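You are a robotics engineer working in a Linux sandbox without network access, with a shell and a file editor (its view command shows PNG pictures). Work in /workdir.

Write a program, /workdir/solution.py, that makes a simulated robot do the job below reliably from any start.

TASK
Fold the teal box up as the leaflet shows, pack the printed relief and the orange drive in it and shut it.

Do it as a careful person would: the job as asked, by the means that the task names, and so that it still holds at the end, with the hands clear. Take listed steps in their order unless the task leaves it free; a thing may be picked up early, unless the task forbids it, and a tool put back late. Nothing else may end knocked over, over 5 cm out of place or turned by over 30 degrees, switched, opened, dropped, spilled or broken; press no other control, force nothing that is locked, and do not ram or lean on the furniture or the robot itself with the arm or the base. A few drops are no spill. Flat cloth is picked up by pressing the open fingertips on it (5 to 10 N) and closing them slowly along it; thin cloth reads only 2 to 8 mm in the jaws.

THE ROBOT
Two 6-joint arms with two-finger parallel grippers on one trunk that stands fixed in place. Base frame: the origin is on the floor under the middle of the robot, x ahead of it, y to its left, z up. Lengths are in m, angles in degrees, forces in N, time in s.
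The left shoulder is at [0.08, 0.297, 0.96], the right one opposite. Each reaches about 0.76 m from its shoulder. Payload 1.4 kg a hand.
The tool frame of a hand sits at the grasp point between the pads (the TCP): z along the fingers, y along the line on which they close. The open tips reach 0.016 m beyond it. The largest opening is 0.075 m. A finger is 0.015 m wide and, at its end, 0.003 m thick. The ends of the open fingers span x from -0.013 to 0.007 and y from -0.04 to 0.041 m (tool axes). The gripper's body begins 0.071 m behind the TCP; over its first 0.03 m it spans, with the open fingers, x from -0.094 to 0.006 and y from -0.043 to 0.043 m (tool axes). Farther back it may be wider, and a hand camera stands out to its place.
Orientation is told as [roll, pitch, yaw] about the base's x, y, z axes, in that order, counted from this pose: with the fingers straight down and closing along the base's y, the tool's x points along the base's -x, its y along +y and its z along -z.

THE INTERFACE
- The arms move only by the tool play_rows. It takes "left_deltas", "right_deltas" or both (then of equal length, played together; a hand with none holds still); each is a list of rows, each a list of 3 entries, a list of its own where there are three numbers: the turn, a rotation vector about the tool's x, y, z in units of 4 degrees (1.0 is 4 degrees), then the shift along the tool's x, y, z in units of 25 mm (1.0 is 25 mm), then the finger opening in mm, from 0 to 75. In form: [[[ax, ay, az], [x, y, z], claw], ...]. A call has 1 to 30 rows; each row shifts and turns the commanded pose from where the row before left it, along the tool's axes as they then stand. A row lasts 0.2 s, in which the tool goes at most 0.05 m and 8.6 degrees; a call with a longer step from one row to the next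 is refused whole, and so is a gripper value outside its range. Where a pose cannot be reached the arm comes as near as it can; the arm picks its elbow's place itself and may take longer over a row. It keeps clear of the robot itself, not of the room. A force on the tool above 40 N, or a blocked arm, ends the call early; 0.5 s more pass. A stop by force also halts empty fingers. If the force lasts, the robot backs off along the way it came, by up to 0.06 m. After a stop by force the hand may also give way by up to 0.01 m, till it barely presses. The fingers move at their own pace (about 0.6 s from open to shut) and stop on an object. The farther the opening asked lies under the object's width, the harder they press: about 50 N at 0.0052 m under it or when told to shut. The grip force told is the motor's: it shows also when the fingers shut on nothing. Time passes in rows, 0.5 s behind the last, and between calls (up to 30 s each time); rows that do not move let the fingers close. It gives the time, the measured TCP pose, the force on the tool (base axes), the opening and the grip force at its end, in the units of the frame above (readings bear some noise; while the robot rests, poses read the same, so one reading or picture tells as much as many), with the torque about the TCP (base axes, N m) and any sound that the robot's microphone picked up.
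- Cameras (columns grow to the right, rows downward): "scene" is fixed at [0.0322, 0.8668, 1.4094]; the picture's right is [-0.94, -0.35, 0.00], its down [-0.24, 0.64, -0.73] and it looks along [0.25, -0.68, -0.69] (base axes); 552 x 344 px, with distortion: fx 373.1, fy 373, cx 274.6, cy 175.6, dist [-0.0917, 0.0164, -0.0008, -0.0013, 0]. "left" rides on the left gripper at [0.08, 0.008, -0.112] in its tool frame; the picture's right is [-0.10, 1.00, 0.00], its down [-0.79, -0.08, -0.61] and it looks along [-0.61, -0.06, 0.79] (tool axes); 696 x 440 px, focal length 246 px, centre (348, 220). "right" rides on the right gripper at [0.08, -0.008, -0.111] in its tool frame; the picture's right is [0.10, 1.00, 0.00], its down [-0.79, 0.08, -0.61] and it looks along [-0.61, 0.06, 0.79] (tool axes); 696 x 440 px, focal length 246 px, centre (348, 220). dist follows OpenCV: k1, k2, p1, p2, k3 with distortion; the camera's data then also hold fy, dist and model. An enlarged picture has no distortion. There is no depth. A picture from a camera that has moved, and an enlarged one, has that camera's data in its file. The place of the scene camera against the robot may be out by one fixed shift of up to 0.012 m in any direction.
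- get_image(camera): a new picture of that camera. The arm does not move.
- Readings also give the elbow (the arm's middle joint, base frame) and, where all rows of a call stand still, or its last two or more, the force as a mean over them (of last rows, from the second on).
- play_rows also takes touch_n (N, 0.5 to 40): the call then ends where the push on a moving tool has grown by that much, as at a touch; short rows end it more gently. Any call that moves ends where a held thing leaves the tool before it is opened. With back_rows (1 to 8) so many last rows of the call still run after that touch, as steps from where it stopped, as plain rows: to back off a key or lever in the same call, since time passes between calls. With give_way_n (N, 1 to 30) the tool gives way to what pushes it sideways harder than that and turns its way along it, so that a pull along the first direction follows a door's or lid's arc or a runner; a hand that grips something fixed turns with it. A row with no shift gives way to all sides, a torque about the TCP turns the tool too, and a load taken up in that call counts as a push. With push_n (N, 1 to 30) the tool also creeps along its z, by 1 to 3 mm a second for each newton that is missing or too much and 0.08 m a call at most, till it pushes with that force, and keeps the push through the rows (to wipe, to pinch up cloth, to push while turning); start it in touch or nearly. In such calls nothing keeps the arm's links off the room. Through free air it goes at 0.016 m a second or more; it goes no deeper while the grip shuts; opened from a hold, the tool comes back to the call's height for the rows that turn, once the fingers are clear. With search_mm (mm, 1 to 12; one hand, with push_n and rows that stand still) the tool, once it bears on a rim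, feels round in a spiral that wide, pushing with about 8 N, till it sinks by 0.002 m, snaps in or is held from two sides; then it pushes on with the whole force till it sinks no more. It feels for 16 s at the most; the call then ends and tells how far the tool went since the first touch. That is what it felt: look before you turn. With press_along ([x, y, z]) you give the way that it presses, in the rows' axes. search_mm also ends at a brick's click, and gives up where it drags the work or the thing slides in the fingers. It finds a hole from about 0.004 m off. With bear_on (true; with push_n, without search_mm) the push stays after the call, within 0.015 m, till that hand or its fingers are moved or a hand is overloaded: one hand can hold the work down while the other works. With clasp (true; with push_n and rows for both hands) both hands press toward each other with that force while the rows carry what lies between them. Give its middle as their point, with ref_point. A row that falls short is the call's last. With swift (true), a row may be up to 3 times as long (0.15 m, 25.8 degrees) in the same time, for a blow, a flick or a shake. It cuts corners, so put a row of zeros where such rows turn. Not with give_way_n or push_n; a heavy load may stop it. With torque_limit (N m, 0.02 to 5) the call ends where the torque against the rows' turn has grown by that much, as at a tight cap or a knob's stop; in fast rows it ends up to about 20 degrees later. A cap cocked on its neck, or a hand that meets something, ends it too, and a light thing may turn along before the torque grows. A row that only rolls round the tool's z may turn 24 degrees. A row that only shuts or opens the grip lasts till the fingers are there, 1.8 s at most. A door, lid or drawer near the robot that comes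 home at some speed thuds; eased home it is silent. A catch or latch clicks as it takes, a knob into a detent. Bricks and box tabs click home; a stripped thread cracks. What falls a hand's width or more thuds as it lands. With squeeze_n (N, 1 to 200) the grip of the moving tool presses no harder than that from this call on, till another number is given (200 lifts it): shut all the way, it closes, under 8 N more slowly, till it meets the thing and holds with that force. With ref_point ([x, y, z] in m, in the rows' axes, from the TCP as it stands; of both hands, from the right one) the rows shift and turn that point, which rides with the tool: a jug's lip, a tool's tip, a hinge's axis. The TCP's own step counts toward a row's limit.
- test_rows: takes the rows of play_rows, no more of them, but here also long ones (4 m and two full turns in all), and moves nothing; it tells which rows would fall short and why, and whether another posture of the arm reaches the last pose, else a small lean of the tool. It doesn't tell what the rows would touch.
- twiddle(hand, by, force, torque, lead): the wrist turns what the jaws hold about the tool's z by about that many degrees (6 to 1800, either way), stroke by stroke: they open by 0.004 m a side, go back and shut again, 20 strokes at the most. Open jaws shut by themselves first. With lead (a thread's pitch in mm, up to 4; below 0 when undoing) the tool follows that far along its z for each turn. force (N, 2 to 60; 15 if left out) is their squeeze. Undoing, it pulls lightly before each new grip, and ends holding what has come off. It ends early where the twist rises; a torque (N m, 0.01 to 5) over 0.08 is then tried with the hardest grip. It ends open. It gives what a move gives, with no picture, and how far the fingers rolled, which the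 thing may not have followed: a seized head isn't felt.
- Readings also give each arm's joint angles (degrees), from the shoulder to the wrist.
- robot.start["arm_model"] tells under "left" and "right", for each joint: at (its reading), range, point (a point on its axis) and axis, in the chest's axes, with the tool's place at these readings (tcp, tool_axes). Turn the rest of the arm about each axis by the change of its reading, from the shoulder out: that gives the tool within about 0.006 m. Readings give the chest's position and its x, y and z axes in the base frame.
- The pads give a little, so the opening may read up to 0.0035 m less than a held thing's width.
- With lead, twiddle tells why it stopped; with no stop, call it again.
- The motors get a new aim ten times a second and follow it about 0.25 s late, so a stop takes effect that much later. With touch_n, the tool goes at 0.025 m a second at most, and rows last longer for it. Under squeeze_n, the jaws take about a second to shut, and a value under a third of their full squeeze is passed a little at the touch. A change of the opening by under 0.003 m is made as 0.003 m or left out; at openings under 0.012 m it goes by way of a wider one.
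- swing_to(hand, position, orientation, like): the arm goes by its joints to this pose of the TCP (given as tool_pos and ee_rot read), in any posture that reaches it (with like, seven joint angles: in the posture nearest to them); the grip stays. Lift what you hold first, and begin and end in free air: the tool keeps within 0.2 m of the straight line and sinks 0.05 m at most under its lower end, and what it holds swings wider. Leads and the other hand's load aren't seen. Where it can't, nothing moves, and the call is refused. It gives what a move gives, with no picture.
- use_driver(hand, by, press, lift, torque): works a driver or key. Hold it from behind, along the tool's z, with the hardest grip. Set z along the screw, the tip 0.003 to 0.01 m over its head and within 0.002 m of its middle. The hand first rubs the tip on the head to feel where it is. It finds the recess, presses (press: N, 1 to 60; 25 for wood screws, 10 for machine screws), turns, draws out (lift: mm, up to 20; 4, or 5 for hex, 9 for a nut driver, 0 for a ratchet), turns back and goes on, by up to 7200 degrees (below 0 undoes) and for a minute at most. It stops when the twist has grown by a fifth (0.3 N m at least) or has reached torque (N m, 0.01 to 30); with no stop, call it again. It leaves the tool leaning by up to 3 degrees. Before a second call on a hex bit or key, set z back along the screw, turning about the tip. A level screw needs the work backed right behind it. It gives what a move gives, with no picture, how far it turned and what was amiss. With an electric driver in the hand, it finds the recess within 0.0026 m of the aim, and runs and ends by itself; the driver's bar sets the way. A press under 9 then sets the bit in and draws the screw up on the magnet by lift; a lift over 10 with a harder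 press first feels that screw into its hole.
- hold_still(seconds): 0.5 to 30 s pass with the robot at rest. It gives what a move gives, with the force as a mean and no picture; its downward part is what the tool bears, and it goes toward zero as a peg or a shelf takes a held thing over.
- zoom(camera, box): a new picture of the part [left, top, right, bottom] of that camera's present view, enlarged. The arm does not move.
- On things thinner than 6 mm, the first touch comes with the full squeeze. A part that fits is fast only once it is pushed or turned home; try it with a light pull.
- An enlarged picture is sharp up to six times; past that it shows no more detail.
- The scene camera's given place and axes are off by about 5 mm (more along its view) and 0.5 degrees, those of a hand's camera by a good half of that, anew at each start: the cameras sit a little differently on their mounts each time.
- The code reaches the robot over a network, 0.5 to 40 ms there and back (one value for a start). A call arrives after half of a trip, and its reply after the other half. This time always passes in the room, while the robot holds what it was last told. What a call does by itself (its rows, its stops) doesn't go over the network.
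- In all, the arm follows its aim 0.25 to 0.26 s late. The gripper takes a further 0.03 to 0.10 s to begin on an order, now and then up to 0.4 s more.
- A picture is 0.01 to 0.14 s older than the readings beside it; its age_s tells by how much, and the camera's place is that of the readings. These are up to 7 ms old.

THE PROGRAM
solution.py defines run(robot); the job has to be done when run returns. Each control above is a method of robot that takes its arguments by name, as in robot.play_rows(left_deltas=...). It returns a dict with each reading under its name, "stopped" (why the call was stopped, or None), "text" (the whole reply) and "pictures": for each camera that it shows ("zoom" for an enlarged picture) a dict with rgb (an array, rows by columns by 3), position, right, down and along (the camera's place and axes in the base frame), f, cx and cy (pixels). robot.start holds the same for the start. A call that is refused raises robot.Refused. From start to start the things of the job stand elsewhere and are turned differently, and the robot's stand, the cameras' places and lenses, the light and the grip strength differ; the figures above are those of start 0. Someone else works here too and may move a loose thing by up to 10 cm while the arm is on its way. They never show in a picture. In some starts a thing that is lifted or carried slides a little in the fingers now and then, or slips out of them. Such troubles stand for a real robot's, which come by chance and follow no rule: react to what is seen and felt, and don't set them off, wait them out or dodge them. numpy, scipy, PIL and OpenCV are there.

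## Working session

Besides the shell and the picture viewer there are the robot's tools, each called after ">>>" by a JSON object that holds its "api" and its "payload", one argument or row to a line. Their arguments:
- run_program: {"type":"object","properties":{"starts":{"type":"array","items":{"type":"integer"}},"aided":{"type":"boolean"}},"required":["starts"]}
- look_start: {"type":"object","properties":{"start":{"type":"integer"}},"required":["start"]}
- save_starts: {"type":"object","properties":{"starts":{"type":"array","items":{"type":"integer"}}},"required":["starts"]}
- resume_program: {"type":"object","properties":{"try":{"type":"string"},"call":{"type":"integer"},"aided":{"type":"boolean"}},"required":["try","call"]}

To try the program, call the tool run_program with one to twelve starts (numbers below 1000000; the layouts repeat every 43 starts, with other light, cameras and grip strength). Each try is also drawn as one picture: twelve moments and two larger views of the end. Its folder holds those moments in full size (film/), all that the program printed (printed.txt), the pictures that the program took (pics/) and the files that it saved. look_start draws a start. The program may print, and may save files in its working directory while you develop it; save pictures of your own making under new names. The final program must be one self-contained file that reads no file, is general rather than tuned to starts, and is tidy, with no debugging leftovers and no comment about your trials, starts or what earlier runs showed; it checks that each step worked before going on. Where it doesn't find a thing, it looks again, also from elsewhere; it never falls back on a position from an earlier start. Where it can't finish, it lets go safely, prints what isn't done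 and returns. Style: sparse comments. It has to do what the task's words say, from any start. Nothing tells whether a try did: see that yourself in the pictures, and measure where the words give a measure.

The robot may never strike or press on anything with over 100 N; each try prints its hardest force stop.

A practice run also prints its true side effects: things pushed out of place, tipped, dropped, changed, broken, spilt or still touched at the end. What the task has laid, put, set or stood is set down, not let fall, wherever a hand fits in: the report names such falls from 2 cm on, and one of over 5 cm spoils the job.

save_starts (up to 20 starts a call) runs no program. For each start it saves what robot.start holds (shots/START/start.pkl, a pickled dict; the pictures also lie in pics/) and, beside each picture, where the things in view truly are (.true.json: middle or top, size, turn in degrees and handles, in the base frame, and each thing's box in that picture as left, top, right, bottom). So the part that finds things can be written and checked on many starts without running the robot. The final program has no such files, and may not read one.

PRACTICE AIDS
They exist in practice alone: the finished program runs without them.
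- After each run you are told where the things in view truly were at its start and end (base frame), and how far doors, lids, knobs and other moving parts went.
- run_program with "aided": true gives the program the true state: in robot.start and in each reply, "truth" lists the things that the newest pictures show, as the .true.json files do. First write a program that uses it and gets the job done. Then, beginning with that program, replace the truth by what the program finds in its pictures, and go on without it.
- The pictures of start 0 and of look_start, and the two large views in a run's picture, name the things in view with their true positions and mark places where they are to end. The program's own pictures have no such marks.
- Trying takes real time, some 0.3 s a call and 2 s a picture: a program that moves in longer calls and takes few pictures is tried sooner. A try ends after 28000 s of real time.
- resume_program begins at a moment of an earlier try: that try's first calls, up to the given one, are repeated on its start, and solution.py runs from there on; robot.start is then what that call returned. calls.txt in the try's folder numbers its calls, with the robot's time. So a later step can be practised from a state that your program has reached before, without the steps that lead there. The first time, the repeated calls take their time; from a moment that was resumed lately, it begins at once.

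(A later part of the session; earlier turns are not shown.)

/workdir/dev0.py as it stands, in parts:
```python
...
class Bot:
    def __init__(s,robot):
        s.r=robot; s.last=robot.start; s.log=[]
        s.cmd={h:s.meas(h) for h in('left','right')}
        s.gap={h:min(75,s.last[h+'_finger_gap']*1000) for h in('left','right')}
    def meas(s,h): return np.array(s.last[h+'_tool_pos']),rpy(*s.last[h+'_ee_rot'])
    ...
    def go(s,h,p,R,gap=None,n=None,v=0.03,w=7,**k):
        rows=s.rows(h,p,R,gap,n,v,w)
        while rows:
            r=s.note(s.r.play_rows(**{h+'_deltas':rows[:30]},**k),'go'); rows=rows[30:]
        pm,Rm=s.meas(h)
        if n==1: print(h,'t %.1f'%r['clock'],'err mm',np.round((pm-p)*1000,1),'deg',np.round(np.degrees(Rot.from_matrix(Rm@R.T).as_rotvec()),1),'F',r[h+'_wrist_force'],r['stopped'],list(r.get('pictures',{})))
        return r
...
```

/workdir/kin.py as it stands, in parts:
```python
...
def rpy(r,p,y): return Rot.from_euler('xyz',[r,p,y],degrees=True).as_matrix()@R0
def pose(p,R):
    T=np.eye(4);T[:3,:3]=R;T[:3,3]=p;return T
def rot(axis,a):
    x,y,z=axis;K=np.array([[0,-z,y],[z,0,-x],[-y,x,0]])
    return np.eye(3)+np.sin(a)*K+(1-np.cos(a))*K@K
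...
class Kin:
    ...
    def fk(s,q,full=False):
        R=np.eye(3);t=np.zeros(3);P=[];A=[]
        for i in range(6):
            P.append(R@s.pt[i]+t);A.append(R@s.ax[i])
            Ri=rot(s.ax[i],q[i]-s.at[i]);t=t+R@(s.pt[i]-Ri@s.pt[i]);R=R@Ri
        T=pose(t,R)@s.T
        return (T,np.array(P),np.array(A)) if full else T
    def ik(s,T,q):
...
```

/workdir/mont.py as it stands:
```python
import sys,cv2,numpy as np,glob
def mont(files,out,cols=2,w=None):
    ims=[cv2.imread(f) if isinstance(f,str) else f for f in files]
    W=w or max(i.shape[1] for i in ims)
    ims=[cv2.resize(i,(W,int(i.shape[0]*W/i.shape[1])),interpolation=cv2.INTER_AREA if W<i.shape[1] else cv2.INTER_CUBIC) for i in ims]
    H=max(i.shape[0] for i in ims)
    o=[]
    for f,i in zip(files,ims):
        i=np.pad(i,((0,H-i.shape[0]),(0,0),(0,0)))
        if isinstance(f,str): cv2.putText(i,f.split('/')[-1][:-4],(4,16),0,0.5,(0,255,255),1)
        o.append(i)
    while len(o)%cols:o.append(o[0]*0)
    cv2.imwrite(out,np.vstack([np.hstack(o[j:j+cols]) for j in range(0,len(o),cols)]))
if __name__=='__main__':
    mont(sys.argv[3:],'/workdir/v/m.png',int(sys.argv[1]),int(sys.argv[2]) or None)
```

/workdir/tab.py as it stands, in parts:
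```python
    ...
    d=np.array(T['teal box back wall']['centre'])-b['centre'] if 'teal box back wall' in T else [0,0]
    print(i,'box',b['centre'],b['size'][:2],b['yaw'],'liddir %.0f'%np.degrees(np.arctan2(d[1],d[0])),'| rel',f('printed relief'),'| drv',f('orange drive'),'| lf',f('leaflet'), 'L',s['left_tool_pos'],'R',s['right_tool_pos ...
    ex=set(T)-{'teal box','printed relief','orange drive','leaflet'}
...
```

```bash
cd /workdir; cat > flatfit.py <<'E'
import numpy as np, cv2
from kin import *
from scipy.ndimage import map_coordinates
HALF=[(0,-176.6),(27.5,-176.6),(29,-179.5),(60,-179.5),(61.5,-176.6),(75.4,-176.6),(78.4,-129.5),(82.2,-129.5),(84,-129.5),(84,-138.4),(112,-138.4),(121.6,-121),(121.6,-83.2),(123.3,-83.2),(123.3,83.2),(121.6,83.2),(121.6,113),(112,132.4),(84,132.4),(84,129.7),(77.1,129.7),(77.1,135),(86,138),(97,148),(105,160),(110.6,172),(110.6,270),(77.1,283),(77.1,291),(71,292),(60,324.5),(0,324.5)]
OUT=np.array(HALF+[(-u,v) for u,v in HALF[-2:0:-1]])/1000
def samples(step=0.004):
    P=[];D=[]
    for a,b in zip(OUT,np.roll(OUT,-1,0)):
        L=np.linalg.norm(b-a)
        if L<0.0095: continue
        for t in np.arange(0.003,L-0.002,step):
            P.append([*(a+(b-a)*t/L),0.003]);D.append([*((b-a)/L),0])
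    return np.array(P),np.array(D)
SP,SD=samples()
def camT(p): return pose(p['position'],Rot.from_matrix(np.array([p['right'],p['down'],p['along']]).T).as_matrix())
def proj(p,T,P):
    X=(P-T[:3,3])@T[:3,:3]
    z=np.maximum(X[:,2],1e-3);x=X[:,0]/z;y=X[:,1]/z
    if 'dist' in p:
        k1,k2,p1,p2,k3=p['dist'];r=np.minimum(x*x+y*y,2);g=1+r*(k1+r*(k2+r*k3))
        x,y=x*g+2*p1*x*y+p2*(r+2*x*x),y*g+p1*(r+2*y*y)+2*p2*x*y
    return np.c_[x*p['f']+p['cx']-.5,y*p.get('fy',p['f'])+p['cy']-.5]
def feat(rgb):
    a=rgb.astype('f4');r,g,b=a[...,0],a[...,1],a[...,2]
    teal=(g-r)/(g+r+20)
    return teal,(r-b)/(r+b+20),0.5*(g+b)-0.72*r
def match(p,F,T,P,D,rng):
    a=proj(p,T,P);t=proj(p,T,P+D*1e-3)-a;t/=np.linalg.norm(t,axis=1)[:,None]
    n=np.c_[t[:,1],-t[:,0]]
    o=proj(p,T,P+np.cross(D,[0,0,1])*1e-3)-a
    n*=np.sign((o*n).sum(1))[:,None]
    s=np.arange(-rng-3,rng+3.01,0.5)
    X=a[:,None]+s[None,:,None]*n[:,None]
    g=lambda im:map_coordinates(im,[X[...,1],X[...,0]],order=1,cval=np.nan)
    te,wd,f=g(F[0]),g(F[1]),g(F[2])
    k=6
    ok=(te[:,:-2*k]>0.12)&(wd[:,2*k:]>0.1)
    gr=np.nan_to_num(f[:,k-1:-k-1]-f[:,k+1:-k+1 or None])*ok
    i=gr.argmax(1);good=(gr.max(1)>1)&(i>0)&(i<gr.shape[1]-1)
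    off=np.zeros(len(P))
    for j in np.where(good)[0]:
        seg=f[j,i[j]:i[j]+2*k+1];hi=seg[:2].mean();lo=seg[-2:].mean()
        if not hi-lo>8: good[j]=False;continue
        off[j]=s[i[j]]-.25+0.5*np.clip((seg-lo)/(hi-lo),-.2,1.2).sum()
    return a+off[:,None]*n,n,good
def dT(x): return pose(x[:3],Rot.from_rotvec(x[3:]).as_matrix())
def fit(p,T,P=SP,D=SD,ranges=(30,20,12,8,4,3,2,2)):
    F=feat(p['rgb'])
    for rng in ranges:
        m,n,g=match(p,F,T,P,D,rng)
        if g.sum()<20: return None
        for it in range(3):
            res=lambda x:((proj(p,T@dT(x),P[g])-m[g])*n[g]).sum(1)
            r=res(np.zeros(6));Jm=np.array([(res(e*1e-5)-r)/1e-5 for e in np.eye(6)]).T
            w=1/(1+(r/(0.25*rng))**2)
            H=Jm.T@(Jm*w[:,None])
            pr=np.diag([1e4]*3+[1e3]*3)*(rng/4)**2
            T=T@dT(-np.linalg.solve(H+pr,Jm.T@(w*r)))
    return dict(T=T,n=g.sum(),rms=np.sqrt((w*r*r).sum()/w.sum()),H=H,P=P[g],m=m[g],nn=n[g],r=r,idx=np.where(g)[0])
def draw(p,T,col=(0,0,255),im=None):
    if im is None: im=p['rgb'][:,:,::-1].copy()
    cv2.polylines(im,[(proj(p,T,np.c_[OUT,0*OUT[:,0]+.003])*16).astype('i4')],True,col,1,cv2.LINE_AA,4);return im
E
cat > cal1.py <<'E'
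import pickle
from flatfit import *
from mont import mont
D={}
for st in (13,5,30):
    d=f'runs/009_start{st}/';L=pickle.load(open(d+'log.pkl','rb'));S=pickle.load(open(d+'start.pkl','rb'))
    box=[t for t in S['truth'] if t['name']=='teal box'][0]
    B=pose([*box['centre'][:2],0.74],rot([0,0,1],np.radians(box['yaw'])))
    ims=[];D[st]=dict(B=B,S={k:v for k,v in S.items() if k!='pictures'},obs=[])
    corr={'left':np.eye(4),'right':np.eye(4)}
    for tag,cmd,r in L:
        if tag!='pic': last=r;continue
        h=list(r['pictures'])[0];p=r['pictures'][h]
        T0=np.linalg.inv(B)@camT(p)
        fs=[f for f in (fit(p,T0),fit(p,T0@corr[h])) if f]
        if not fs: print('fail');continue
        f=max(fs,key=lambda f:(abs(f['r'])<.7).sum())
        E=np.linalg.inv(T0)@f['T'];corr[h]=E
        if st==13: print(h,f['n'],'%.2f'%f['rms'],np.round(E[:3,3]*1000,1),np.round(np.degrees(Rot.from_matrix(E[:3,:3]).as_rotvec()),1))
        ims.append(draw(p,f['T'],im=draw(p,T0,(255,0,0))))
        D[st]['obs'].append(dict(h=h,f=f,p={k:v for k,v in p.items() if k!='rgb'},q=np.radians(last[h+'_joint angles'])[J],tool=pose(last[h+'_tool_pos'],rpy(*last[h+'_ee_rot']))))
    if st==13: mont(ims[::8],'v/m.png',3,520)
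pickle.dump(D,open('cal1.pkl','wb'))
E
python3 cal1.py
```

```text
left 203 0.21 [-3.8 -0.8  0.3] [-0.8  0.3 -0.7]
left 151 0.16 [-2.  -2.2 -1.5] [-0.6  0.4 -0.4]
left 175 0.18 [-0.3 -3.2 -0.3] [-1.   0.2 -0.6]
left 182 0.20 [-2.3 -1.8 -1. ] [-0.5  0.3 -0.9]
left 132 0.18 [ 1.7 -2.8  0. ] [-0.5  0.2 -1.2]
left 233 0.21 [-1.1 -3.3 -1.3] [-0.8  0.  -0.8]
left 283 0.21 [-1.9 -2.1  0.4] [-0.8 -0.1 -0.8]
left 149 0.17 [ 2.  -3.2 -3.4] [-0.1 -0.2 -0.8]
left 229 0.22 [-1.9 -1.  -1.7] [-0.4  0.  -0.7]
left 130 0.21 [ 3.  -1.3 -2.1] [-0.5 -0.2 -0.9]
left 224 0.23 [ 0.  -1.4 -2.4] [-0.3  0.1 -1.1]
left 211 0.17 [-0.7 -2.  -0.3] [ 0.1  0.1 -1.2]
left 230 0.17 [-0.2 -2.  -1.9] [ 0.5 -0.1 -0.8]
left 206 0.18 [ 0.5 -2.  -0.9] [ 0.5  0.1 -0.8]
left 257 0.19 [ 1.1 -1.1 -2.3] [ 0.2 -0.1 -0.6]
left 176 0.16 [ 0.9 -1.3  0.5] [ 1.1  0.4 -0.8]
left 104 0.13 [ 2.6  0.1 -3.2] [ 0.5  0.2 -0.6]
left 217 0.22 [ 1.8 -0.1 -2.2] [ 0.6  0.3 -0.9]
left 282 0.20 [ 1.4 -0.8 -0.2] [ 0.4  0.5 -0.6]
left 250 0.19 [ 0.2 -0.3  1.6] [ 0.7  0.7 -0.7]
left 309 0.21 [-0.8 -2.4  1.2] [ 0.8  0.9 -0.5]
left 276 0.21 [-2.7 -0.7 -0.1] [ 0.8  0.6 -1.1]
right 197 0.20 [-0.8 -2.6 -2.5] [2.7 0.9 0.7]
right 179 0.16 [ 0.  -3.7 -1.2] [ 2.5  0.3 -0.1]
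right 269 0.19 [1.7 1.  0.2] [ 3.  -1.1  0.6]
right 250 0.21 [ 0.   3.3 -1.8] [ 2.7 -1.6  0.3]
right 222 0.19 [-1.4 -3.2 -2.7] [ 2.7 -1.1 -0.7]
right 234 0.19 [-0.  -0.9 -0.8] [ 2.7 -1.6 -0.3]
right 308 0.20 [-1.9 -0.9 -1.7] [ 2.5 -1.5 -0.7]
right 251 0.18 [-0.8 -1.1 -0.5] [ 2.1 -1.6 -1.2]
right 233 0.20 [ 0.4 -1.8  0.1] [ 1.9 -0.9 -1.5]
right 259 0.17 [ 5.5 -0.4  2.4] [ 1.8 -2.4 -0.5]
right 256 0.20 [-2.4 -4.   2.3] [ 0.9 -1.4 -2. ]
right 281 0.21 [-2.6 -3.   2.3] [ 0.9 -1.8 -1.8]
right 226 0.20 [ 3.2 -3.4  2.9] [ 0.9 -2.9 -1.1]
right 255 0.20 [-0.8 -2.   4.7] [-0.1 -2.3 -1.7]
right 289 0.20 [-1.5 -3.8  4.4] [ 0.  -2.1 -1.7]
right 295 0.19 [-1.9 -2.9  5.8] [-0.2 -2.  -1.6]
right 316 0.20 [-1.9 -4.1  5.9] [-0.4 -1.8 -1.8]
right 308 0.19 [ 2.9 -4.2  3.8] [-0.5 -2.5 -1.3]
right 318 0.19 [-2.1 -4.   6.2] [-0.4 -1.8 -1.6]
right 209 0.18 [ 3.3 -4.4  3.3] [-0.8 -2.  -1.5]
right 297 0.19 [-0.2 -3.5  6.3] [-0.8 -2.1 -1.5]
right 254 0.20 [-0.  -6.   6.8] [-1.2 -1.3 -1.7]
```

View /workdir/v/m.png

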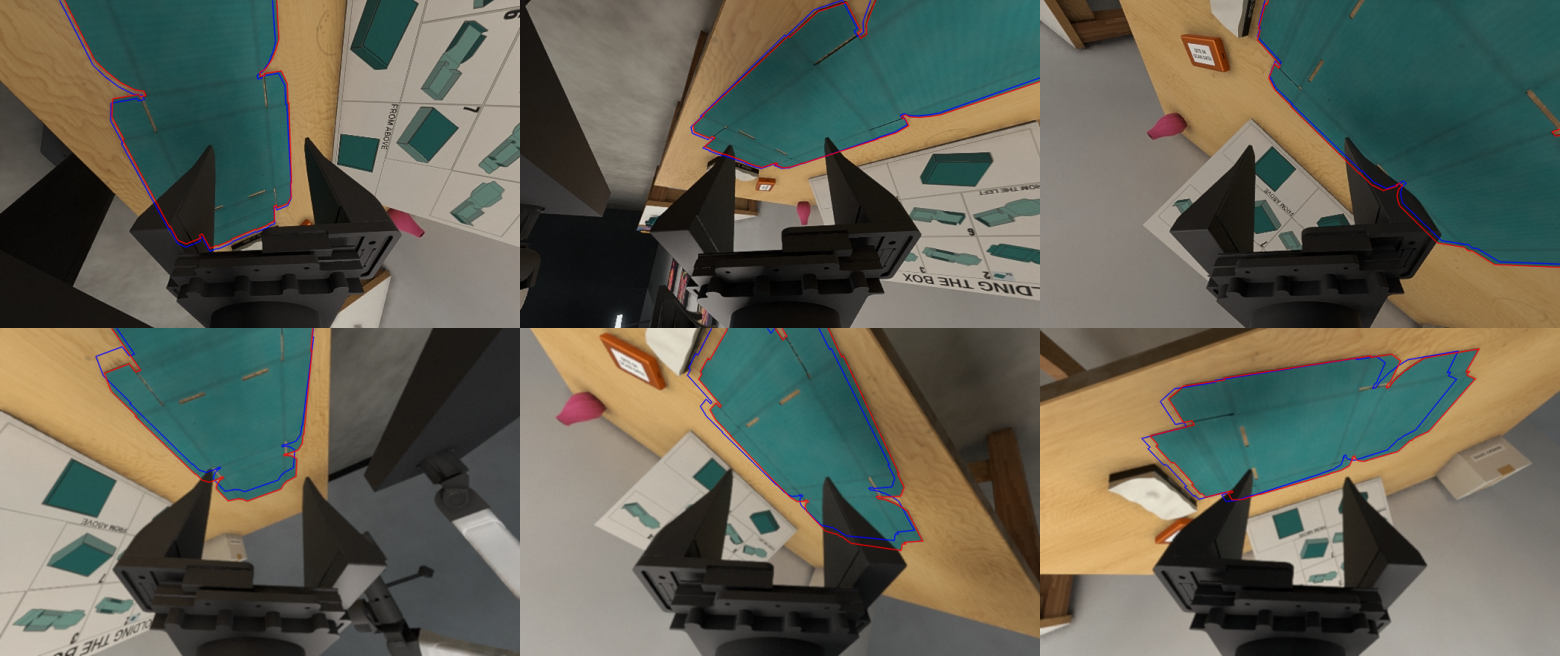

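```bash
cd /workdir; cat > cal2.py <<'E'
import pickle,sys
from flatfit import *
from scipy.optimize import least_squares
np.set_printoptions(linewidth=200,suppress=True,precision=2)
D=pickle.load(open('cal1.pkl','rb'))
def grav(K,q):
    T,P,A=K.fk(q,True)
    cs=[(P[1]+P[2])/2,(P[2]+P[3])/2,(P[3]+P[4])/2,(P[4]+P[5])/2,P[5]+T[:3,2]*0.04];ms=[1.3,.9,.45,.35,.7]
    return np.array([sum(A[i]@np.cross(c-P[i],[0,0,-9.81*m]) for k,(c,m) in enumerate(zip(cs,ms)) if k+1>=i) for i in range(6)])
def lg(T): return np.r_[T[:3,3],Rot.from_matrix(T[:3,:3]).as_rotvec()]
for st,d in D.items():
  for h in('left','right'):
    K=Kin(d['S'],h);O=[o for o in d['obs'] if o['h']==h]
    pq=K.at
    for o in O:
        o['q2'],e=K.ik(o['tool'],o['q']);o['g']=grav(K,o['q2']);o['dir']=np.sign(o['q']-pq);pq=o['q']
        o['mount']=np.linalg.inv(o['tool'])@camT(o['p']);o['L']=np.linalg.cholesky(o['f']['H']).T
    if st==13: print('q diff',np.degrees(np.std([o['q2']-o['q'] for o in O],0)),'g',np.mean([o['g'] for o in O],0),np.std([o['g'] for o in O],0))
    for mode in ('o','og','ogb','ogd','ogs'):
        def res(x,raw=False):
            R=[]
            B=d['B']@dT(np.r_[x[12:14],0,0,0,x[14]])
            for o in O:
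                dq=x[:6].copy()
                if 'g' in mode: dq+=x[15:21]*o['g']
                if 'b' in mode: dq+=x[21:27]*np.tanh(o['g']/0.05)
                if 'd' in mode: dq+=x[21:27]*o['dir']
                if 's' in mode: dq+=x[21:27]*(o['q']-K.at)
                T=np.linalg.inv(B)@K.fk(o['q2']+dq)@o['mount']@dT(x[6:12])
                e=lg(np.linalg.inv(o['f']['T'])@T)
                R.append(e if raw else o['L']@e/np.sqrt(o['f']['n']))
            if raw: return np.array(R)
            return np.r_[np.ravel(R),0.15*x/np.r_[[.03]*6,[.003]*3,[.006]*3,.001,.001,.005,[.02]*12]]
        s=least_squares(res,np.zeros(27),method='lm');x=s.x;e=res(x,True)
        print(st,h,mode,'px %.2f'%np.sqrt((s.fun[:-27]**2).sum()/len(O)),'mm %.2f deg %.2f'%(1000*np.sqrt((e[:,:3]**2).sum(1).mean()),np.degrees(np.sqrt((e[:,3:]**2).sum(1).mean()))),'off',np.degrees(x[:6]),*(['g',np.degrees(x[15:21])] if 'g' in mode else ['cam',x[6:9]*1000,np.degrees(x[9:12])]),np.degrees(x[21:]) if len(mode)>2 else '')
E
python3 cal2.py
```

```text
q diff [0.03 0.06 0.08 0.07 0.03 0.04] g [ 0.    7.9   4.89  0.43 -0.03  0.  ] [0.   2.01 0.28 0.34 0.18 0.  ]
13 left o px 0.88 mm 3.28 deg 0.56 off [-0.52  0.26  0.24 -0.13 -1.12  0.09] cam [ 1.38  1.3  -3.47] [-0.06  0.09 -0.04] 
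13 left og px 0.65 mm 2.48 deg 0.42 off [-0.51 -1.85  0.77 -0.4  -1.1   0.07] g [0.   0.11 0.11 0.43 0.67 0.  ] 
13 left ogb px 0.62 mm 2.38 deg 0.41 off [-0.53 -1.15  0.68 -0.56 -1.13  0.1 ] g [0.   0.1  0.06 0.33 0.88 0.  ] [ 0.   -0.51  0.3   0.12 -0.08  0.  ]
13 left ogd px 0.43 mm 2.05 deg 0.35 off [-0.49 -1.22  0.54 -0.63 -1.04  0.27] g [0.   0.07 0.14 0.29 0.32 0.  ] [-0.15 -0.   -0.06 -0.05 -0.08 -0.16]
13 left ogs px 0.59 mm 1.95 deg 0.32 off [-0.47 -0.7   0.44 -0.62 -1.03  0.03] g [ 0.    0.08  0.04  0.24  1.39 -0.  ] [-0.8  -0.7  -0.33 -0.19  0.51 -0.06]
q diff [0.04 0.05 0.07 0.05 0.04 0.04] g [ 0.    8.81  5.06  0.53 -0.01  0.  ] [0.   1.69 0.2  0.23 0.18 0.  ]
13 right o px 0.87 mm 2.71 deg 0.49 off [0.05 0.16 0.58 1.44 1.78 1.02] cam [ 1.48 -1.2  -2.75] [ 0.2  -0.08 -0.04] 
13 right og px 0.74 mm 2.21 deg 0.39 off [ 0.03 -0.99  0.37  1.2   1.72  0.92] g [ 0.    0.07  0.12  0.44  0.34 -0.  ] 
13 right ogb px 0.70 mm 2.22 deg 0.40 off [ 0.04 -0.5   0.27  1.3   1.76  0.99] g [ 0.    0.06  0.05  0.31  0.27 -0.  ] [ 0.   -0.22  0.12  0.24  0.02 -0.  ]
13 right ogd px 0.56 mm 1.83 deg 0.31 off [ 0.01 -0.5  -0.42  1.35  1.69  0.82] g [ 0.    0.06  0.16  0.36  0.2  -0.  ] [-0.12 -0.03  0.02 -0.01 -0.04 -0.1 ]
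13 right ogs px 0.70 mm 2.38 deg 0.40 off [ 0.46 -0.92  1.74  1.67  1.67  0.9 ] g [ 0.    0.23 -0.4   1.89 -1.    0.  ] [-0.78 -1.29  0.2   1.31 -0.78 -0.01]
5 left o px 0.75 mm 3.16 deg 0.47 off [-1.11  0.68  0.01  3.65 -0.78 -1.35] cam [ 0.74  1.4  -3.  ] [-0.08 -0.01  0.05] 
5 left og px 0.71 mm 3.05 deg 0.47 off [-1.16  0.37 -0.34  3.6  -0.8  -1.44] g [ 0.    0.02  0.08  0.23  0.1  -0.  ] 
5 left ogb px 0.71 mm 3.04 deg 0.47 off [-1.15  0.22 -0.21  2.54 -0.79 -1.44] g [ 0.    0.02  0.08  0.23  0.01 -0.  ] [ 0.    0.1  -0.09  1.06  0.03 -0.  ]
5 left ogd px 0.60 mm 3.06 deg 0.42 off [-1.04  0.75 -0.52  3.75 -0.73 -1.33] g [ 0.    0.    0.06 -0.02 -0.01 -0.  ] [-0.16 -0.    0.03 -0.03 -0.08  0.05]
5 left ogs px 0.66 mm 2.50 deg 0.42 off [-1.12  1.93 -1.47  3.48 -0.72 -1.51] g [ 0.   -0.03  0.1   0.14 -1.71 -0.  ] [-1.12 -0.47 -0.16  0.   -0.85  0.06]
5 right o px 0.82 mm 2.72 deg 0.47 off [ 0.37  0.22 -0.14 -0.39  1.22 -3.3 ] cam [-1.64 -1.13  1.88] [-0.08 -0.04 -0.11] 
5 right og px 0.69 mm 2.89 deg 0.53 off [ 0.37 -1.41  0.53 -0.6   1.11 -3.23] g [0.   0.08 0.07 0.28 0.46 0.  ] 
5 right ogb px 0.68 mm 2.87 deg 0.52 off [ 0.38 -1.01  0.4  -0.41  1.11 -3.25] g [ 0.    0.09  0.07  0.3   0.85 -0.  ] [ 0.   -0.45  0.18 -0.19 -0.08 -0.  ]
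5 right ogd px 0.50 mm 2.46 deg 0.43 off [ 0.38 -0.5   0.23 -0.69  1.19 -3.27] g [0.   0.06 0.03 0.18 0.05 0.  ] [-0.16 -0.06 -0.02 -0.03 -0.1  -0.03]
5 right ogs px 0.67 mm 2.82 deg 0.51 off [ 1.08 -0.91 -0.06 -0.51  1.1  -3.32] g [ 0.    0.09  0.08  0.11 -0.78 -0.  ] [-0.47 -0.34 -0.02 -0.07 -0.64  0.09]
30 left o px 0.64 mm 1.99 deg 0.32 off [ 1.12  0.4  -0.43 -0.69  2.15 -3.91] cam [-0.57  1.19  3.61] [-0.01 -0.    0.27] 
30 left og px 0.43 mm 1.44 deg 0.27 off [ 1.14 -1.21  0.2  -0.98  2.18 -3.97] g [ 0.    0.09  0.07  0.33  0.45 -0.  ] 
30 left ogb px 0.42 mm 1.46 deg 0.27 off [ 1.14 -0.89  0.18 -0.74  2.18 -3.97] g [ 0.    0.09  0.07  0.33  0.3  -0.  ] [ 0.   -0.39  0.08 -0.25  0.04 -0.  ]
30 left ogd px 0.29 mm 1.21 deg 0.21 off [ 1.17 -0.66 -0.16 -0.99  2.24 -3.84] g [ 0.    0.06  0.09  0.2   0.35 -0.  ] [-0.12  0.   -0.   -0.02 -0.04 -0.08]
30 left ogs px 0.38 mm 1.13 deg 0.22 off [ 1.09 -0.02 -0.   -1.34  2.26 -3.98] g [ 0.    0.01  0.07 -0.08  1.07 -0.  ] [-0.51 -0.33 -0.51 -0.51  0.38 -0.04]
30 right o px 0.93 mm 3.76 deg 0.62 off [-0.71  0.55 -0.16  0.97 -0.35  1.3 ] cam [-0.05  1.19  3.58] [-0.44  0.26  0.22] 
30 right og px 0.82 mm 3.77 deg 0.64 off [-0.7  -1.41  1.02  0.65 -0.42  1.27] g [ 0.    0.09 -0.01  0.41  0.83  0.  ] 
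30 right ogb px 0.82 mm 3.77 deg 0.64 off [-0.7  -0.98  0.71  0.45 -0.42  1.27] g [ 0.    0.09 -0.01  0.41  0.83 -0.  ] [ 0.   -0.44  0.32  0.2   0.    0.  ]
30 right ogd px 0.48 mm 2.07 deg 0.36 off [-0.7  -0.57  0.4   0.57 -0.28  1.12] g [0.   0.05 0.02 0.18 0.45 0.  ] [-0.16 -0.03 -0.04 -0.05 -0.07 -0.05]
30 right ogs px 0.72 mm 3.15 deg 0.53 off [ 0.41 -0.98  1.32  0.55 -0.43  1.14] g [ 0.    0.17 -0.2   0.85 -4.36  0.  ] [-0.76 -0.73  0.14  0.54 -2.77  0.11]
```

```bash
cd /workdir
cat > cal3.py <<'E'
import pickle
from kin import *
np.set_printoptions(linewidth=200,suppress=True,precision=2)
for st in (13,5,30):
    d=f'runs/009_start{st}/';L=pickle.load(open(d+'log.pkl','rb'));S=pickle.load(open(d+'start.pkl','rb'))
    for h in('left','right'):
        K=Kin(S,h);pq=K.at;E=[];Dd=[];prev=None
        for i,(tag,cmd,r) in enumerate(L):
            if tag=='pic' and h in r['pictures']:
                r=L[i-1][2];q=np.radians(r[h+'_joint angles'])[J]
                qm,_=K.ik(pose(r[h+'_tool_pos'],rpy(*r[h+'_ee_rot'])),q)
                qc,_=K.ik(pose(*cmd[h]),q)
                if prev is not None:
                    Tb=pose(cmd[h][0]+(prev[0]-cmd[h][0])*.15,cmd[h][1]@Rot.from_rotvec(Rot.from_matrix(cmd[h][1].T@prev[1]).as_rotvec()*.15).as_matrix())
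                    Dd.append(np.degrees(qc-K.ik(Tb,q)[0]));E.append(np.degrees(qm-qc))
                prev=cmd[h]
        E=np.array(E);Dd=np.array(Dd)
        o=[]
        for j in range(6):
            m=abs(Dd[:,j])>.3
            A=np.c_[np.ones(m.sum()),np.sign(Dd[m,j])];x=np.linalg.lstsq(A,E[m,j])[0];o.append([*x,np.std(E[m,j]-A@x)])
        o=np.array(o).T;print(st,h,'bias',o[0],'lag',o[1],'res',o[2])
E
python3 cal3.py
```

```text
13 left bias [ 0.04  0.09 -0.18  0.2   0.05  0.  ] lag [-0.26 -0.38 -0.34 -0.36 -0.26 -0.26] res [0.14 0.29 0.44 0.39 0.08 0.22]
13 right bias [ 0.03 -0.13  0.34 -0.13  0.09 -0.09] lag [-0.13 -0.36 -0.29 -0.26 -0.21 -0.02] res [0.21 0.35 0.56 0.38 0.13 0.24]
5 left bias [ 0.01  0.09  0.06 -0.02 -0.08 -0.04] lag [-0.02 -0.44 -0.34 -0.21 -0.16 -0.33] res [0.18 0.21 0.4  0.27 0.14 0.23]
5 right bias [-0.03  0.01 -0.02  0.12 -0.04 -0.03] lag [-0.15 -0.28 -0.18 -0.09 -0.22 -0.28] res [0.16 0.3  0.38 0.29 0.18 0.15]
30 left bias [ 0.06 -0.07  0.03  0.07 -0.14  0.07] lag [-0.12 -0.34 -0.34 -0.24 -0.24 -0.29] res [0.11 0.15 0.13 0.16 0.16 0.23]
30 right bias [ 0.11 -0.22  0.24  0.04 -0.02  0.16] lag [-0.1  -0.39 -0.46 -0.24 -0.19 -0.12] res [0.1  0.24 0.38 0.27 0.15 0.2 ]
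```

```bash
cd /workdir; cat > core.py <<'E'
import numpy as np, cv2, pickle
from scipy.spatial.transform import Rotation as Rot
from scipy.optimize import least_squares
from kin import *
import flatfit as ff
from flatfit import camT, proj, dT
np.set_printoptions(linewidth=200,suppress=True,precision=1)
inv=np.linalg.inv
SAG=np.radians([0,.065,.08,.28,.35,0]); PLAY=np.radians([.14,.02,.02,.04,.07,.08]); LAG=np.radians([.13,.35,.3,.22,.2,.22])
TIP=pose([0,0,.016],np.eye(3))
def rv(R): return Rot.from_matrix(R).as_rotvec()
def lg(T): return np.r_[T[:3,3],rv(T[:3,:3])]
def mix(A,B,t): return pose(A[:3,3]+t*(B[:3,3]-A[:3,3]),A[:3,:3]@Rot.from_rotvec(t*rv(A[:3,:3].T@B[:3,:3])).as_matrix())
def unit(v): v=np.array(v,float); return v/np.linalg.norm(v)
def frame(z,x=None,y=None):
    z=unit(z)
    if x is not None: y=unit(np.cross(z,x)); x=np.cross(y,z)
    else: x=unit(np.cross(y,z)); y=np.cross(z,x)
    return np.c_[x,y,z]
class Arm:
    def __init__(s,start,h):
        s.h=h;s.K=Kin(start,h);s.x=np.zeros(12);s.dir=np.zeros(6);s.q=s.K.at.copy()
        s.read(start);s.cmd=s.meas.copy();s.gap=min(75.,1000*start[h+'_finger_gap'])
        s.mount=inv(s.meas)@camT(start['pictures'][h]);s.goal=s.tip();s.qg=s.q.copy()
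    def read(s,r):
        s.meas=pose(r[s.h+'_tool_pos'],rpy(*r[s.h+'_ee_rot']))
        q=s.K.ik(s.meas,np.radians(r[s.h+'_joint angles'])[J])[0]
        s.dir=np.clip(s.dir+(q-s.q)/np.radians(.2),-1,1);s.q=q
        s.force=np.array(r[s.h+'_wrist_force']);s.opening=r[s.h+'_finger_gap']
    def grav(s,q):
        T,P,A=s.K.fk(q,True)
        c=np.vstack([(P[1:5]+P[2:6])/2,P[5]+T[:3,2]*0.04]);m=np.array([1.3,.9,.45,.35,.7])
        mc=np.cumsum((c*m[:,None])[::-1],0)[::-1];mm=np.cumsum(m[::-1])[::-1]
        arm=mc-mm[:,None]*P[1:]
        return np.r_[0,(np.cross(arm,[0,0,-9.81])*A[1:]).sum(1)]
    def flex(s): return s.q+SAG*s.grav(s.q)-PLAY*s.dir
    def tip(s): return s.K.fk(s.flex()+s.x[:6])@TIP
    def cam(s,q=None,x=None):
        x=s.x if x is None else x
        return s.K.fk((s.flex() if q is None else q)+x[:6])@s.mount@dT(x[6:])
    def joints(s,T,q0=None):
        q,e=s.K.ik(T@inv(TIP),(s.qg if q0 is None else q0))
        q=q-s.x[:6]-SAG*s.grav(q)
        return q,e,np.degrees(np.minimum(q-s.K.rng[:,0],s.K.rng[:,1]-q).min())
    def row(s,q,gap):
        T=s.K.fk(np.clip(q,s.K.rng[:,0],s.K.rng[:,1]));d=inv(s.cmd)@T;s.cmd=T
        return [(np.degrees(rv(d[:3,:3]))/4).tolist(),(d[:3,3]/.025).tolist(),float(np.clip(gap,0,75))]
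class Bot:
    def __init__(s,robot):
        s.r=robot;s.L=Arm(robot.start,'left');s.R=Arm(robot.start,'right');s.arms=[s.L,s.R];s.truth={};s.obs=[];s.note(robot.start);s.n=0
    def note(s,r):
        if 'left_tool_pos' in r:
            for a in s.arms: a.read(r)
            s.clock=r['clock']
        for t in r.get('truth',[]): s.truth[t['name'].replace('teal box ','')]=t
        s.fresh=[t['name'].replace('teal box ','') for t in r.get('truth',[])]
        if r.get('stopped'): print('STOP',r['stopped'])
        for k in r:
            if 'sound' in k or 'heard' in k: print('SOUND',k,r[k])
        s.last=r;s.n=getattr(s,'n',0)+1
        return r
    def steps(s,a,way,v,w):
        out=[];T0,g0=a.goal,a.gap
        for T in way:
            g=g0
            if isinstance(T,tuple): T,g=T
            n=max(1,int(np.ceil(max(np.linalg.norm(T[:3,3]-T0[:3,3])/v,np.degrees(np.linalg.norm(rv(T0[:3,:3].T@T[:3,:3])))/w)-1e-6)))
            out+=[(mix(T0,T,(i+1)/n),g0+(g-g0)*(i+1)/n) for i in range(n)];T0,g0=T,g
        return out
    def play(s,ways,v=.03,w=7,lead=1.,**k):
        st={a:s.steps(a,way,v,w) for a,way in ways.items()};n=max(map(len,st.values()))
        rows={}
        for a,S in st.items():
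            S=S+[S[-1]]*(n-len(S));rows[a]=[]
            for T,g in S:
                q,e,m=a.joints(T)
                if e>.002 or m<0: print('REACH',a.h,T[:3,3]*1000,'%.4f %.1f'%(e,m),np.degrees(q))
                if np.abs(q-a.qg).max()>1e-5: a.trim=lead*(LAG+PLAY)*np.tanh((q-a.qg)/np.radians(.15))
                a.qg=q;a.goal=T;a.gap=g
                rows[a].append(a.row(q+getattr(a,'trim',0),g))
        for i in range(0,n,30):
            r=s.note(s.r.play_rows(**{a.h+'_deltas':R[i:i+30] for a,R in rows.items()},**k))
        return r
    def go(s,a,*way,**k): return s.play({a:way},**k)
    def err(s,a): return (a.tip()[:3,3]-a.goal[:3,3])*1000
    def settle(s,a,tol=.8,n=4):
        for i in range(n):
            if np.linalg.norm(s.err(a))<tol: break
            F,P,A=a.K.fk(a.q,True);Jm=np.cross(A,a.goal[:3,3]-P).T
            d=a.qg-(a.q-PLAY*a.dir)
            a.trim=np.clip(a.trim+d,-.02,.02)
            s.note(s.r.play_rows(**{a.h+'_deltas':[a.row(a.qg+a.trim,a.gap)]}))
    def pic(s,c): return s.note(s.r.get_image(camera=c))['pictures'][c]
    def angles(s): return ' '.join('%s=%.0f'%(''.join(w[0] for w in k.split()) if k!='lid' else k,t['now']) for k,t in s.truth.items() if 'now' in t and abs(t['now'])>.5 and k in s.fresh)+' | box %s %s tilt %s'%(s.truth['teal box']['centre'],s.truth['teal box']['yaw'],s.truth['teal box']['tilt'])
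    def trueB(s):
        t=s.truth['teal box'];return pose([*t['centre'][:2],.74],rot([0,0,1],np.radians(t['yaw'])))
    def see(s,a):
        p=s.pic(a.h);f=ff.fit(p,inv(s.B)@a.cam())
        if f: s.obs.append((a,a.flex(),f));s.solve()
        return p,f
    def solve(s):
        def res(x):
            B=s.B@dT(np.r_[x[24:27],0,0,x[27]]);R=[]
            for a,q,f in s.obs:
                i=12*s.arms.index(a)
                R.append(np.linalg.cholesky(f['H']).T@lg(inv(f['T'])@inv(B)@a.cam(q,x[i:i+12]))/np.sqrt(f['n'])/.25)
            sd=np.r_[np.radians([1,1,1,2.5,2.5,2.5]),.002,.002,.003,[.004]*3]
            return np.r_[np.ravel(R),x[:12]/sd,x[12:24]/sd,(B[2,3]-.74)/.002]
        o=least_squares(res,np.r_[s.L.x,s.R.x,0,0,0,0],method='lm' if len(s.obs)>0 else 'trf');x=o.x
        s.L.x,s.R.x=x[:12],x[12:24];s.B=s.B@dT(np.r_[x[24:27],0,0,x[27]]);s.rms=np.sqrt((o.fun[:-25]**2).sum()/len(s.obs))*.25
        for a in s.arms: a.goal=a.K.fk(a.qg+a.x[:6]+SAG*a.grav(a.qg))@TIP
    def at(s,p,R): return s.B@pose(np.array(p)/1000,R)
    def loc(s,a): return (inv(s.B)@a.tip())[:3,3]*1000
    def calibrate(s,a):
        c=s.B[:3,3];sg=1 if a is s.L else -1
        for dp,(r,p,y) in (([-.12,0,.16],(0,0,-60)),([-.08,0,.10],(-25,-15,-20)),([-.05,0,.17],(0,5,0)),([-.08,0,.10],(25,-15,20)),([-.12,0,.12],(0,-10,60))):
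            P=c+dp+[0,sg*.02,0];az=np.degrees(np.arctan2(P[1]-sg*.3,P[0]-.06))
            R=rot([0,0,1],np.radians(az))@rpy(r,p,y)
            s.go(a,pose(P,R),v=.04,w=8);p,f=s.see(a)
        print(a.h,'rms %.2f'%s.rms,np.degrees(a.x[:6]),a.x[6:9]*1000,'B',lg(inv(s.trueB())@s.B)[[0,1,2,5]]*[1000,1000,1000,57.3])
    def park(s,a): s.go(a,pose([.27,.42 if a is s.L else -.36,.93],rpy(0,0,0)),v=.04,w=8)
    def shot(s,p,w=46):
        c=s.r.start['pictures']['scene'] if not hasattr(s,'scene') else s.scene;s.scene=c
        x,y=proj(c,camT(c),np.array([p]))[0]
        x=np.clip(x,w,552-w);y=np.clip(y,w*.62,344-w*.62)
        return s.note(s.r.zoom(camera='scene',box=[int(x-w),int(y-w*.62),int(x+w),int(y+w*.62)]))
    def dump(s,name):
        r=s.r;s.scene=getattr(s,'scene',None) or r.start['pictures']['scene'];s.r=None;pickle.dump(s,open('/workdir/st/'+name+'.pkl','wb'));s.r=r;print('dump',name,'after call',s.n)
def load(robot,name):
    s=pickle.load(open('/workdir/st/'+name+'.pkl','rb'));s.r=robot;return s
E
mkdir -p st; cat > solution.py <<'E'
import sys; sys.path.insert(0,'/workdir')
from core import *
def run(robot):
    b=Bot(robot);b.B=b.trueB()
    b.park(b.R)
    b.calibrate(b.L);b.park(b.L)
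    b.calibrate(b.R);b.park(b.R)
    b.dump('cal13')
E
```

```text
(no output)
```

>>> {"api": "run_program", "payload": {
  "starts": [13],
  "aided": true
}}

```text
start 13: the program crashed; ended at 10 s after 10 calls; force stops 0; side effects: none; picture: runs/010_start13/film.png
truly, at the start (base frame, m): teal box middle [0.419, 0.055, 0.741], turned -10.0 degrees; printed relief middle [0.403, -0.168, 0.752], turned 171.0 degrees; teal box inside top [0.419, 0.056, 0.743], turned -10.0 degrees; orange drive middle [0.538, -0.239, 0.749], turned 114.0 degrees; teal box left side middle [0.317, 0.073, 0.741], turned to 0.0 degrees (shut 90.0, open 0.0); teal box left back ear middle [0.337, 0.179, 0.741], turned to 0.0 degrees (shut 90.0, open 0.0); teal box left front ear middle [0.298, -0.035, 0.741], turned to -0.0 degrees (shut 90.0, open 0.0); teal box back wall middle [0.438, 0.161, 0.741], turned to -0.0 degrees (shut 90.0, open 0.0); teal box front wall middle [0.399, -0.052, 0.741], turned to -0.0 degrees (shut 90.0, open 0.0); teal box wall top middle [0.395, -0.076, 0.741], turned to 0.0 degrees (shut 90.0, open 0.0); teal box inner wall middle [0.39, -0.1, 0.741], turned to 0.0 degrees (shut 90.0, open 0.0); teal box right side middle [0.52, 0.036, 0.741], turned to 0.0 degrees (shut 90.0, open 0.0); teal box left lid wing middle [0.365, 0.282, 0.741], turned to 0.0 degrees (shut 90.0, open 0.0); teal box right back ear middle [0.539, 0.142, 0.741], turned to 0.0 degrees (shut 90.0, open 0.0); teal box lid middle [0.457, 0.262, 0.741], turned to 0.0 degrees (shut 90.0, open 0.0); teal box right front ear middle [0.5, -0.072, 0.741], turned to -0.0 degrees (shut 90.0, open 0.0)
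truly, at the end (base frame, m): teal box middle [0.419, 0.055, 0.741], turned -10.0 degrees; printed relief middle [0.403, -0.168, 0.752], turned 171.0 degrees; teal box inside top [0.419, 0.056, 0.743], turned -10.0 degrees; orange drive middle [0.538, -0.239, 0.749], turned 114.0 degrees; teal box left side middle [0.317, 0.073, 0.741], turned to 0.0 degrees (shut 90.0, open 0.0); teal box left back ear middle [0.337, 0.179, 0.741], turned to 0.0 degrees (shut 90.0, open 0.0); teal box left front ear middle [0.298, -0.035, 0.741], turned to -0.0 degrees (shut 90.0, open 0.0); teal box back wall middle [0.438, 0.161, 0.741], turned to -0.0 degrees (shut 90.0, open 0.0); teal box front wall middle [0.399, -0.052, 0.741], turned to -0.0 degrees (shut 90.0, open 0.0); teal box wall top middle [0.395, -0.076, 0.741], turned to 0.0 degrees (shut 90.0, open 0.0); teal box inner wall middle [0.39, -0.1, 0.741], turned to 0.0 degrees (shut 90.0, open 0.0); teal box right side middle [0.52, 0.036, 0.741], turned to 0.0 degrees (shut 90.0, open 0.0); teal box left lid wing middle [0.365, 0.282, 0.741], turned to 0.0 degrees (shut 90.0, open 0.0); teal box right back ear middle [0.539, 0.142, 0.741], turned to 0.0 degrees (shut 90.0, open 0.0); teal box right front ear middle [0.5, -0.072, 0.741], turned to -0.0 degrees (shut 90.0, open 0.0); teal box lid middle [0.457, 0.262, 0.741], turned to 0.0 degrees (shut 90.0, open 0.0)
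truly, parts that move: teal box left side turns from 90 (shut) to 0 (open) degrees: 0 at the start, 0 to 0 on the way, 0 at the end; teal box left back ear turns from 90 (shut) to 0 (open) degrees: 0 at the start, 0 to 0 on the way, 0 at the end; teal box left front ear turns from 90 (shut) to 0 (open) degrees: -0 at the start, -0 to -0 on the way, -0 at the end; teal box back wall turns from 90 (shut) to 0 (open) degrees: -0 at the start, -0 to -0 on the way, -0 at the end; teal box front wall turns from 90 (shut) to 0 (open) degrees: -0 at the start, -0 to -0 on the way, -0 at the end; teal box wall top turns from 90 (shut) to 0 (open) degrees: 0 at the start, 0 to 0 on the way, 0 at the end; teal box inner wall turns from 90 (shut) to 0 (open) degrees: 0 at the start, 0 to 0 on the way, 0 at the end; teal box right side turns from 90 (shut) to 0 (open) degrees: 0 at the start, 0 to 0 on the way, 0 at the end
Traceback (most recent call last):
  File "solution.py", line 6, in run
    b.calibrate(b.L);b.park(b.L)
    ~~~~~~~~~~~^^^^^
  File "/workdir/core.py", line 119, in calibrate
    s.go(a,pose(P,R),v=.04,w=8);p,f=s.see(a)
    ~~~~^^^^^^^^^^^^^^^^^^^^^^^
  File "/workdir/core.py", line 84, in go
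    def go(s,a,*way,**k): return s.play({a:way},**k)
                                 ~~~~~~^^^^^^^^^^^^^
  File "/workdir/core.py", line 82, in play
    r=s.note(s.r.play_rows(**{a.h+'_deltas':R[i:i+30] for a,R in rows.items()},**k))
             ~~~~~~~~~~~~~^^^^^^^^^^^^^^^^^^^^^^^^^^^^^^^^^^^^^^^^^^^^^^^^^^^^^^^^^
Refused: row 1 steps farther than a row can; nothing moved
```

```bash
cd /workdir; sed -i 's/v=.04,w=8/v=.04,w=7/g' core.py
```

```text
(no output)
```

>>> {"api": "run_program", "payload": {
  "starts": [13],
  "aided": true
}}

```text
start 13: the program crashed; ended at 20 s after 17 calls; force stops 0; side effects: none; picture: runs/011_start13/film.png
truly, at the start (base frame, m): teal box middle [0.419, 0.055, 0.741], turned -10.0 degrees; printed relief middle [0.403, -0.168, 0.752], turned 171.0 degrees; teal box inside top [0.419, 0.056, 0.743], turned -10.0 degrees; orange drive middle [0.538, -0.239, 0.749], turned 114.0 degrees; teal box left side middle [0.317, 0.073, 0.741], turned to 0.0 degrees (shut 90.0, open 0.0); teal box left back ear middle [0.337, 0.179, 0.741], turned to 0.0 degrees (shut 90.0, open 0.0); teal box left front ear middle [0.298, -0.035, 0.741], turned to -0.0 degrees (shut 90.0, open 0.0); teal box back wall middle [0.438, 0.161, 0.741], turned to -0.0 degrees (shut 90.0, open 0.0); teal box front wall middle [0.399, -0.052, 0.741], turned to -0.0 degrees (shut 90.0, open 0.0); teal box wall top middle [0.395, -0.076, 0.741], turned to 0.0 degrees (shut 90.0, open 0.0); teal box inner wall middle [0.39, -0.1, 0.741], turned to 0.0 degrees (shut 90.0, open 0.0); teal box right side middle [0.52, 0.036, 0.741], turned to 0.0 degrees (shut 90.0, open 0.0); teal box left lid wing middle [0.365, 0.282, 0.741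], turned to 0.0 degrees (shut 90.0, open 0.0); teal box right back ear middle [0.539, 0.142, 0.741], turned to 0.0 degrees (shut 90.0, open 0.0); teal box lid middle [0.457, 0.262, 0.741], turned to 0.0 degrees (shut 90.0, open 0.0); teal box right front ear middle [0.5, -0.072, 0.741], turned to -0.0 degrees (shut 90.0, open 0.0)
truly, at the end (base frame, m): teal box middle [0.419, 0.055, 0.741], turned -10.0 degrees; printed relief middle [0.403, -0.168, 0.752], turned 171.0 degrees; teal box inside top [0.419, 0.056, 0.743], turned -10.0 degrees; orange drive middle [0.538, -0.239, 0.749], turned 114.0 degrees; teal box left side middle [0.317, 0.073, 0.741], turned to 0.0 degrees (shut 90.0, open 0.0); teal box left front ear middle [0.298, -0.035, 0.741], turned to -0.0 degrees (shut 90.0, open 0.0); teal box front wall middle [0.399, -0.052, 0.741], turned to -0.0 degrees (shut 90.0, open 0.0); teal box wall top middle [0.395, -0.076, 0.741], turned to 0.0 degrees (shut 90.0, open 0.0); teal box left back ear middle [0.337, 0.179, 0.741], turned to 0.0 degrees (shut 90.0, open 0.0); teal box inner wall middle [0.39, -0.1, 0.741], turned to 0.0 degrees (shut 90.0, open 0.0); teal box back wall middle [0.438, 0.161, 0.741], turned to -0.0 degrees (shut 90.0, open 0.0); teal box right side middle [0.52, 0.036, 0.741], turned to 0.0 degrees (shut 90.0, open 0.0); teal box right front ear middle [0.5, -0.072, 0.741], turned to -0.0 degrees (shut 90.0, open 0.0); teal box right back ear middle [0.539, 0.142, 0.741], turned to 0.0 degrees (shut 90.0, open 0.0); teal box left lid wing middle [0.365, 0.282, 0.741], turned to 0.0 degrees (shut 90.0, open 0.0); teal box lid middle [0.457, 0.262, 0.741], turned to 0.0 degrees (shut 90.0, open 0.0)
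truly, parts that move: teal box left side turns from 90 (shut) to 0 (open) degrees: 0 at the start, 0 to 0 on the way, 0 at the end; teal box left back ear turns from 90 (shut) to 0 (open) degrees: 0 at the start, 0 to 0 on the way, 0 at the end; teal box left front ear turns from 90 (shut) to 0 (open) degrees: -0 at the start, -0 to -0 on the way, -0 at the end; teal box back wall turns from 90 (shut) to 0 (open) degrees: -0 at the start, -0 to -0 on the way, -0 at the end; teal box front wall turns from 90 (shut) to 0 (open) degrees: -0 at the start, -0 to -0 on the way, -0 at the end; teal box wall top turns from 90 (shut) to 0 (open) degrees: 0 at the start, 0 to 0 on the way, 0 at the end; teal box inner wall turns from 90 (shut) to 0 (open) degrees: 0 at the start, 0 to 0 on the way, 0 at the end; teal box right side turns from 90 (shut) to 0 (open) degrees: 0 at the start, 0 to 0 on the way, 0 at the end
left rms 0.33 [-0.  -1.3  1.4 -1.1 -0.7 -0.5] [-0.4  0.5 -2.9] B [-5.  -3.5  0.8 -1.5]
REACH right [359.3  32.  899.4] 0.0384 1.0 [49.2 69.2  9.8 87.  92.4  4.3]
REACH right [363.5  32.4 910.8] 0.0635 1.0 [47.5 68.2  9.8 87.  88.  -0.7]
Traceback (most recent call last):
  File "solution.py", line 7, in run
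    b.calibrate(b.R);b.park(b.R)
    ~~~~~~~~~~~^^^^^
  File "/workdir/core.py", line 119, in calibrate
    s.go(a,pose(P,R),v=.04,w=7);p,f=s.see(a)
    ~~~~^^^^^^^^^^^^^^^^^^^^^^^
  File "/workdir/core.py", line 84, in go
    def go(s,a,*way,**k): return s.play({a:way},**k)
                                 ~~~~~~^^^^^^^^^^^^^
  File "/workdir/core.py", line 82, in play
    r=s.note(s.r.play_rows(**{a.h+'_deltas':R[i:i+30] for a,R in rows.items()},**k))
             ~~~~~~~~~~~~~^^^^^^^^^^^^^^^^^^^^^^^^^^^^^^^^^^^^^^^^^^^^^^^^^^^^^^^^^
Refused: row 5 steps farther than a row can; nothing moved
```

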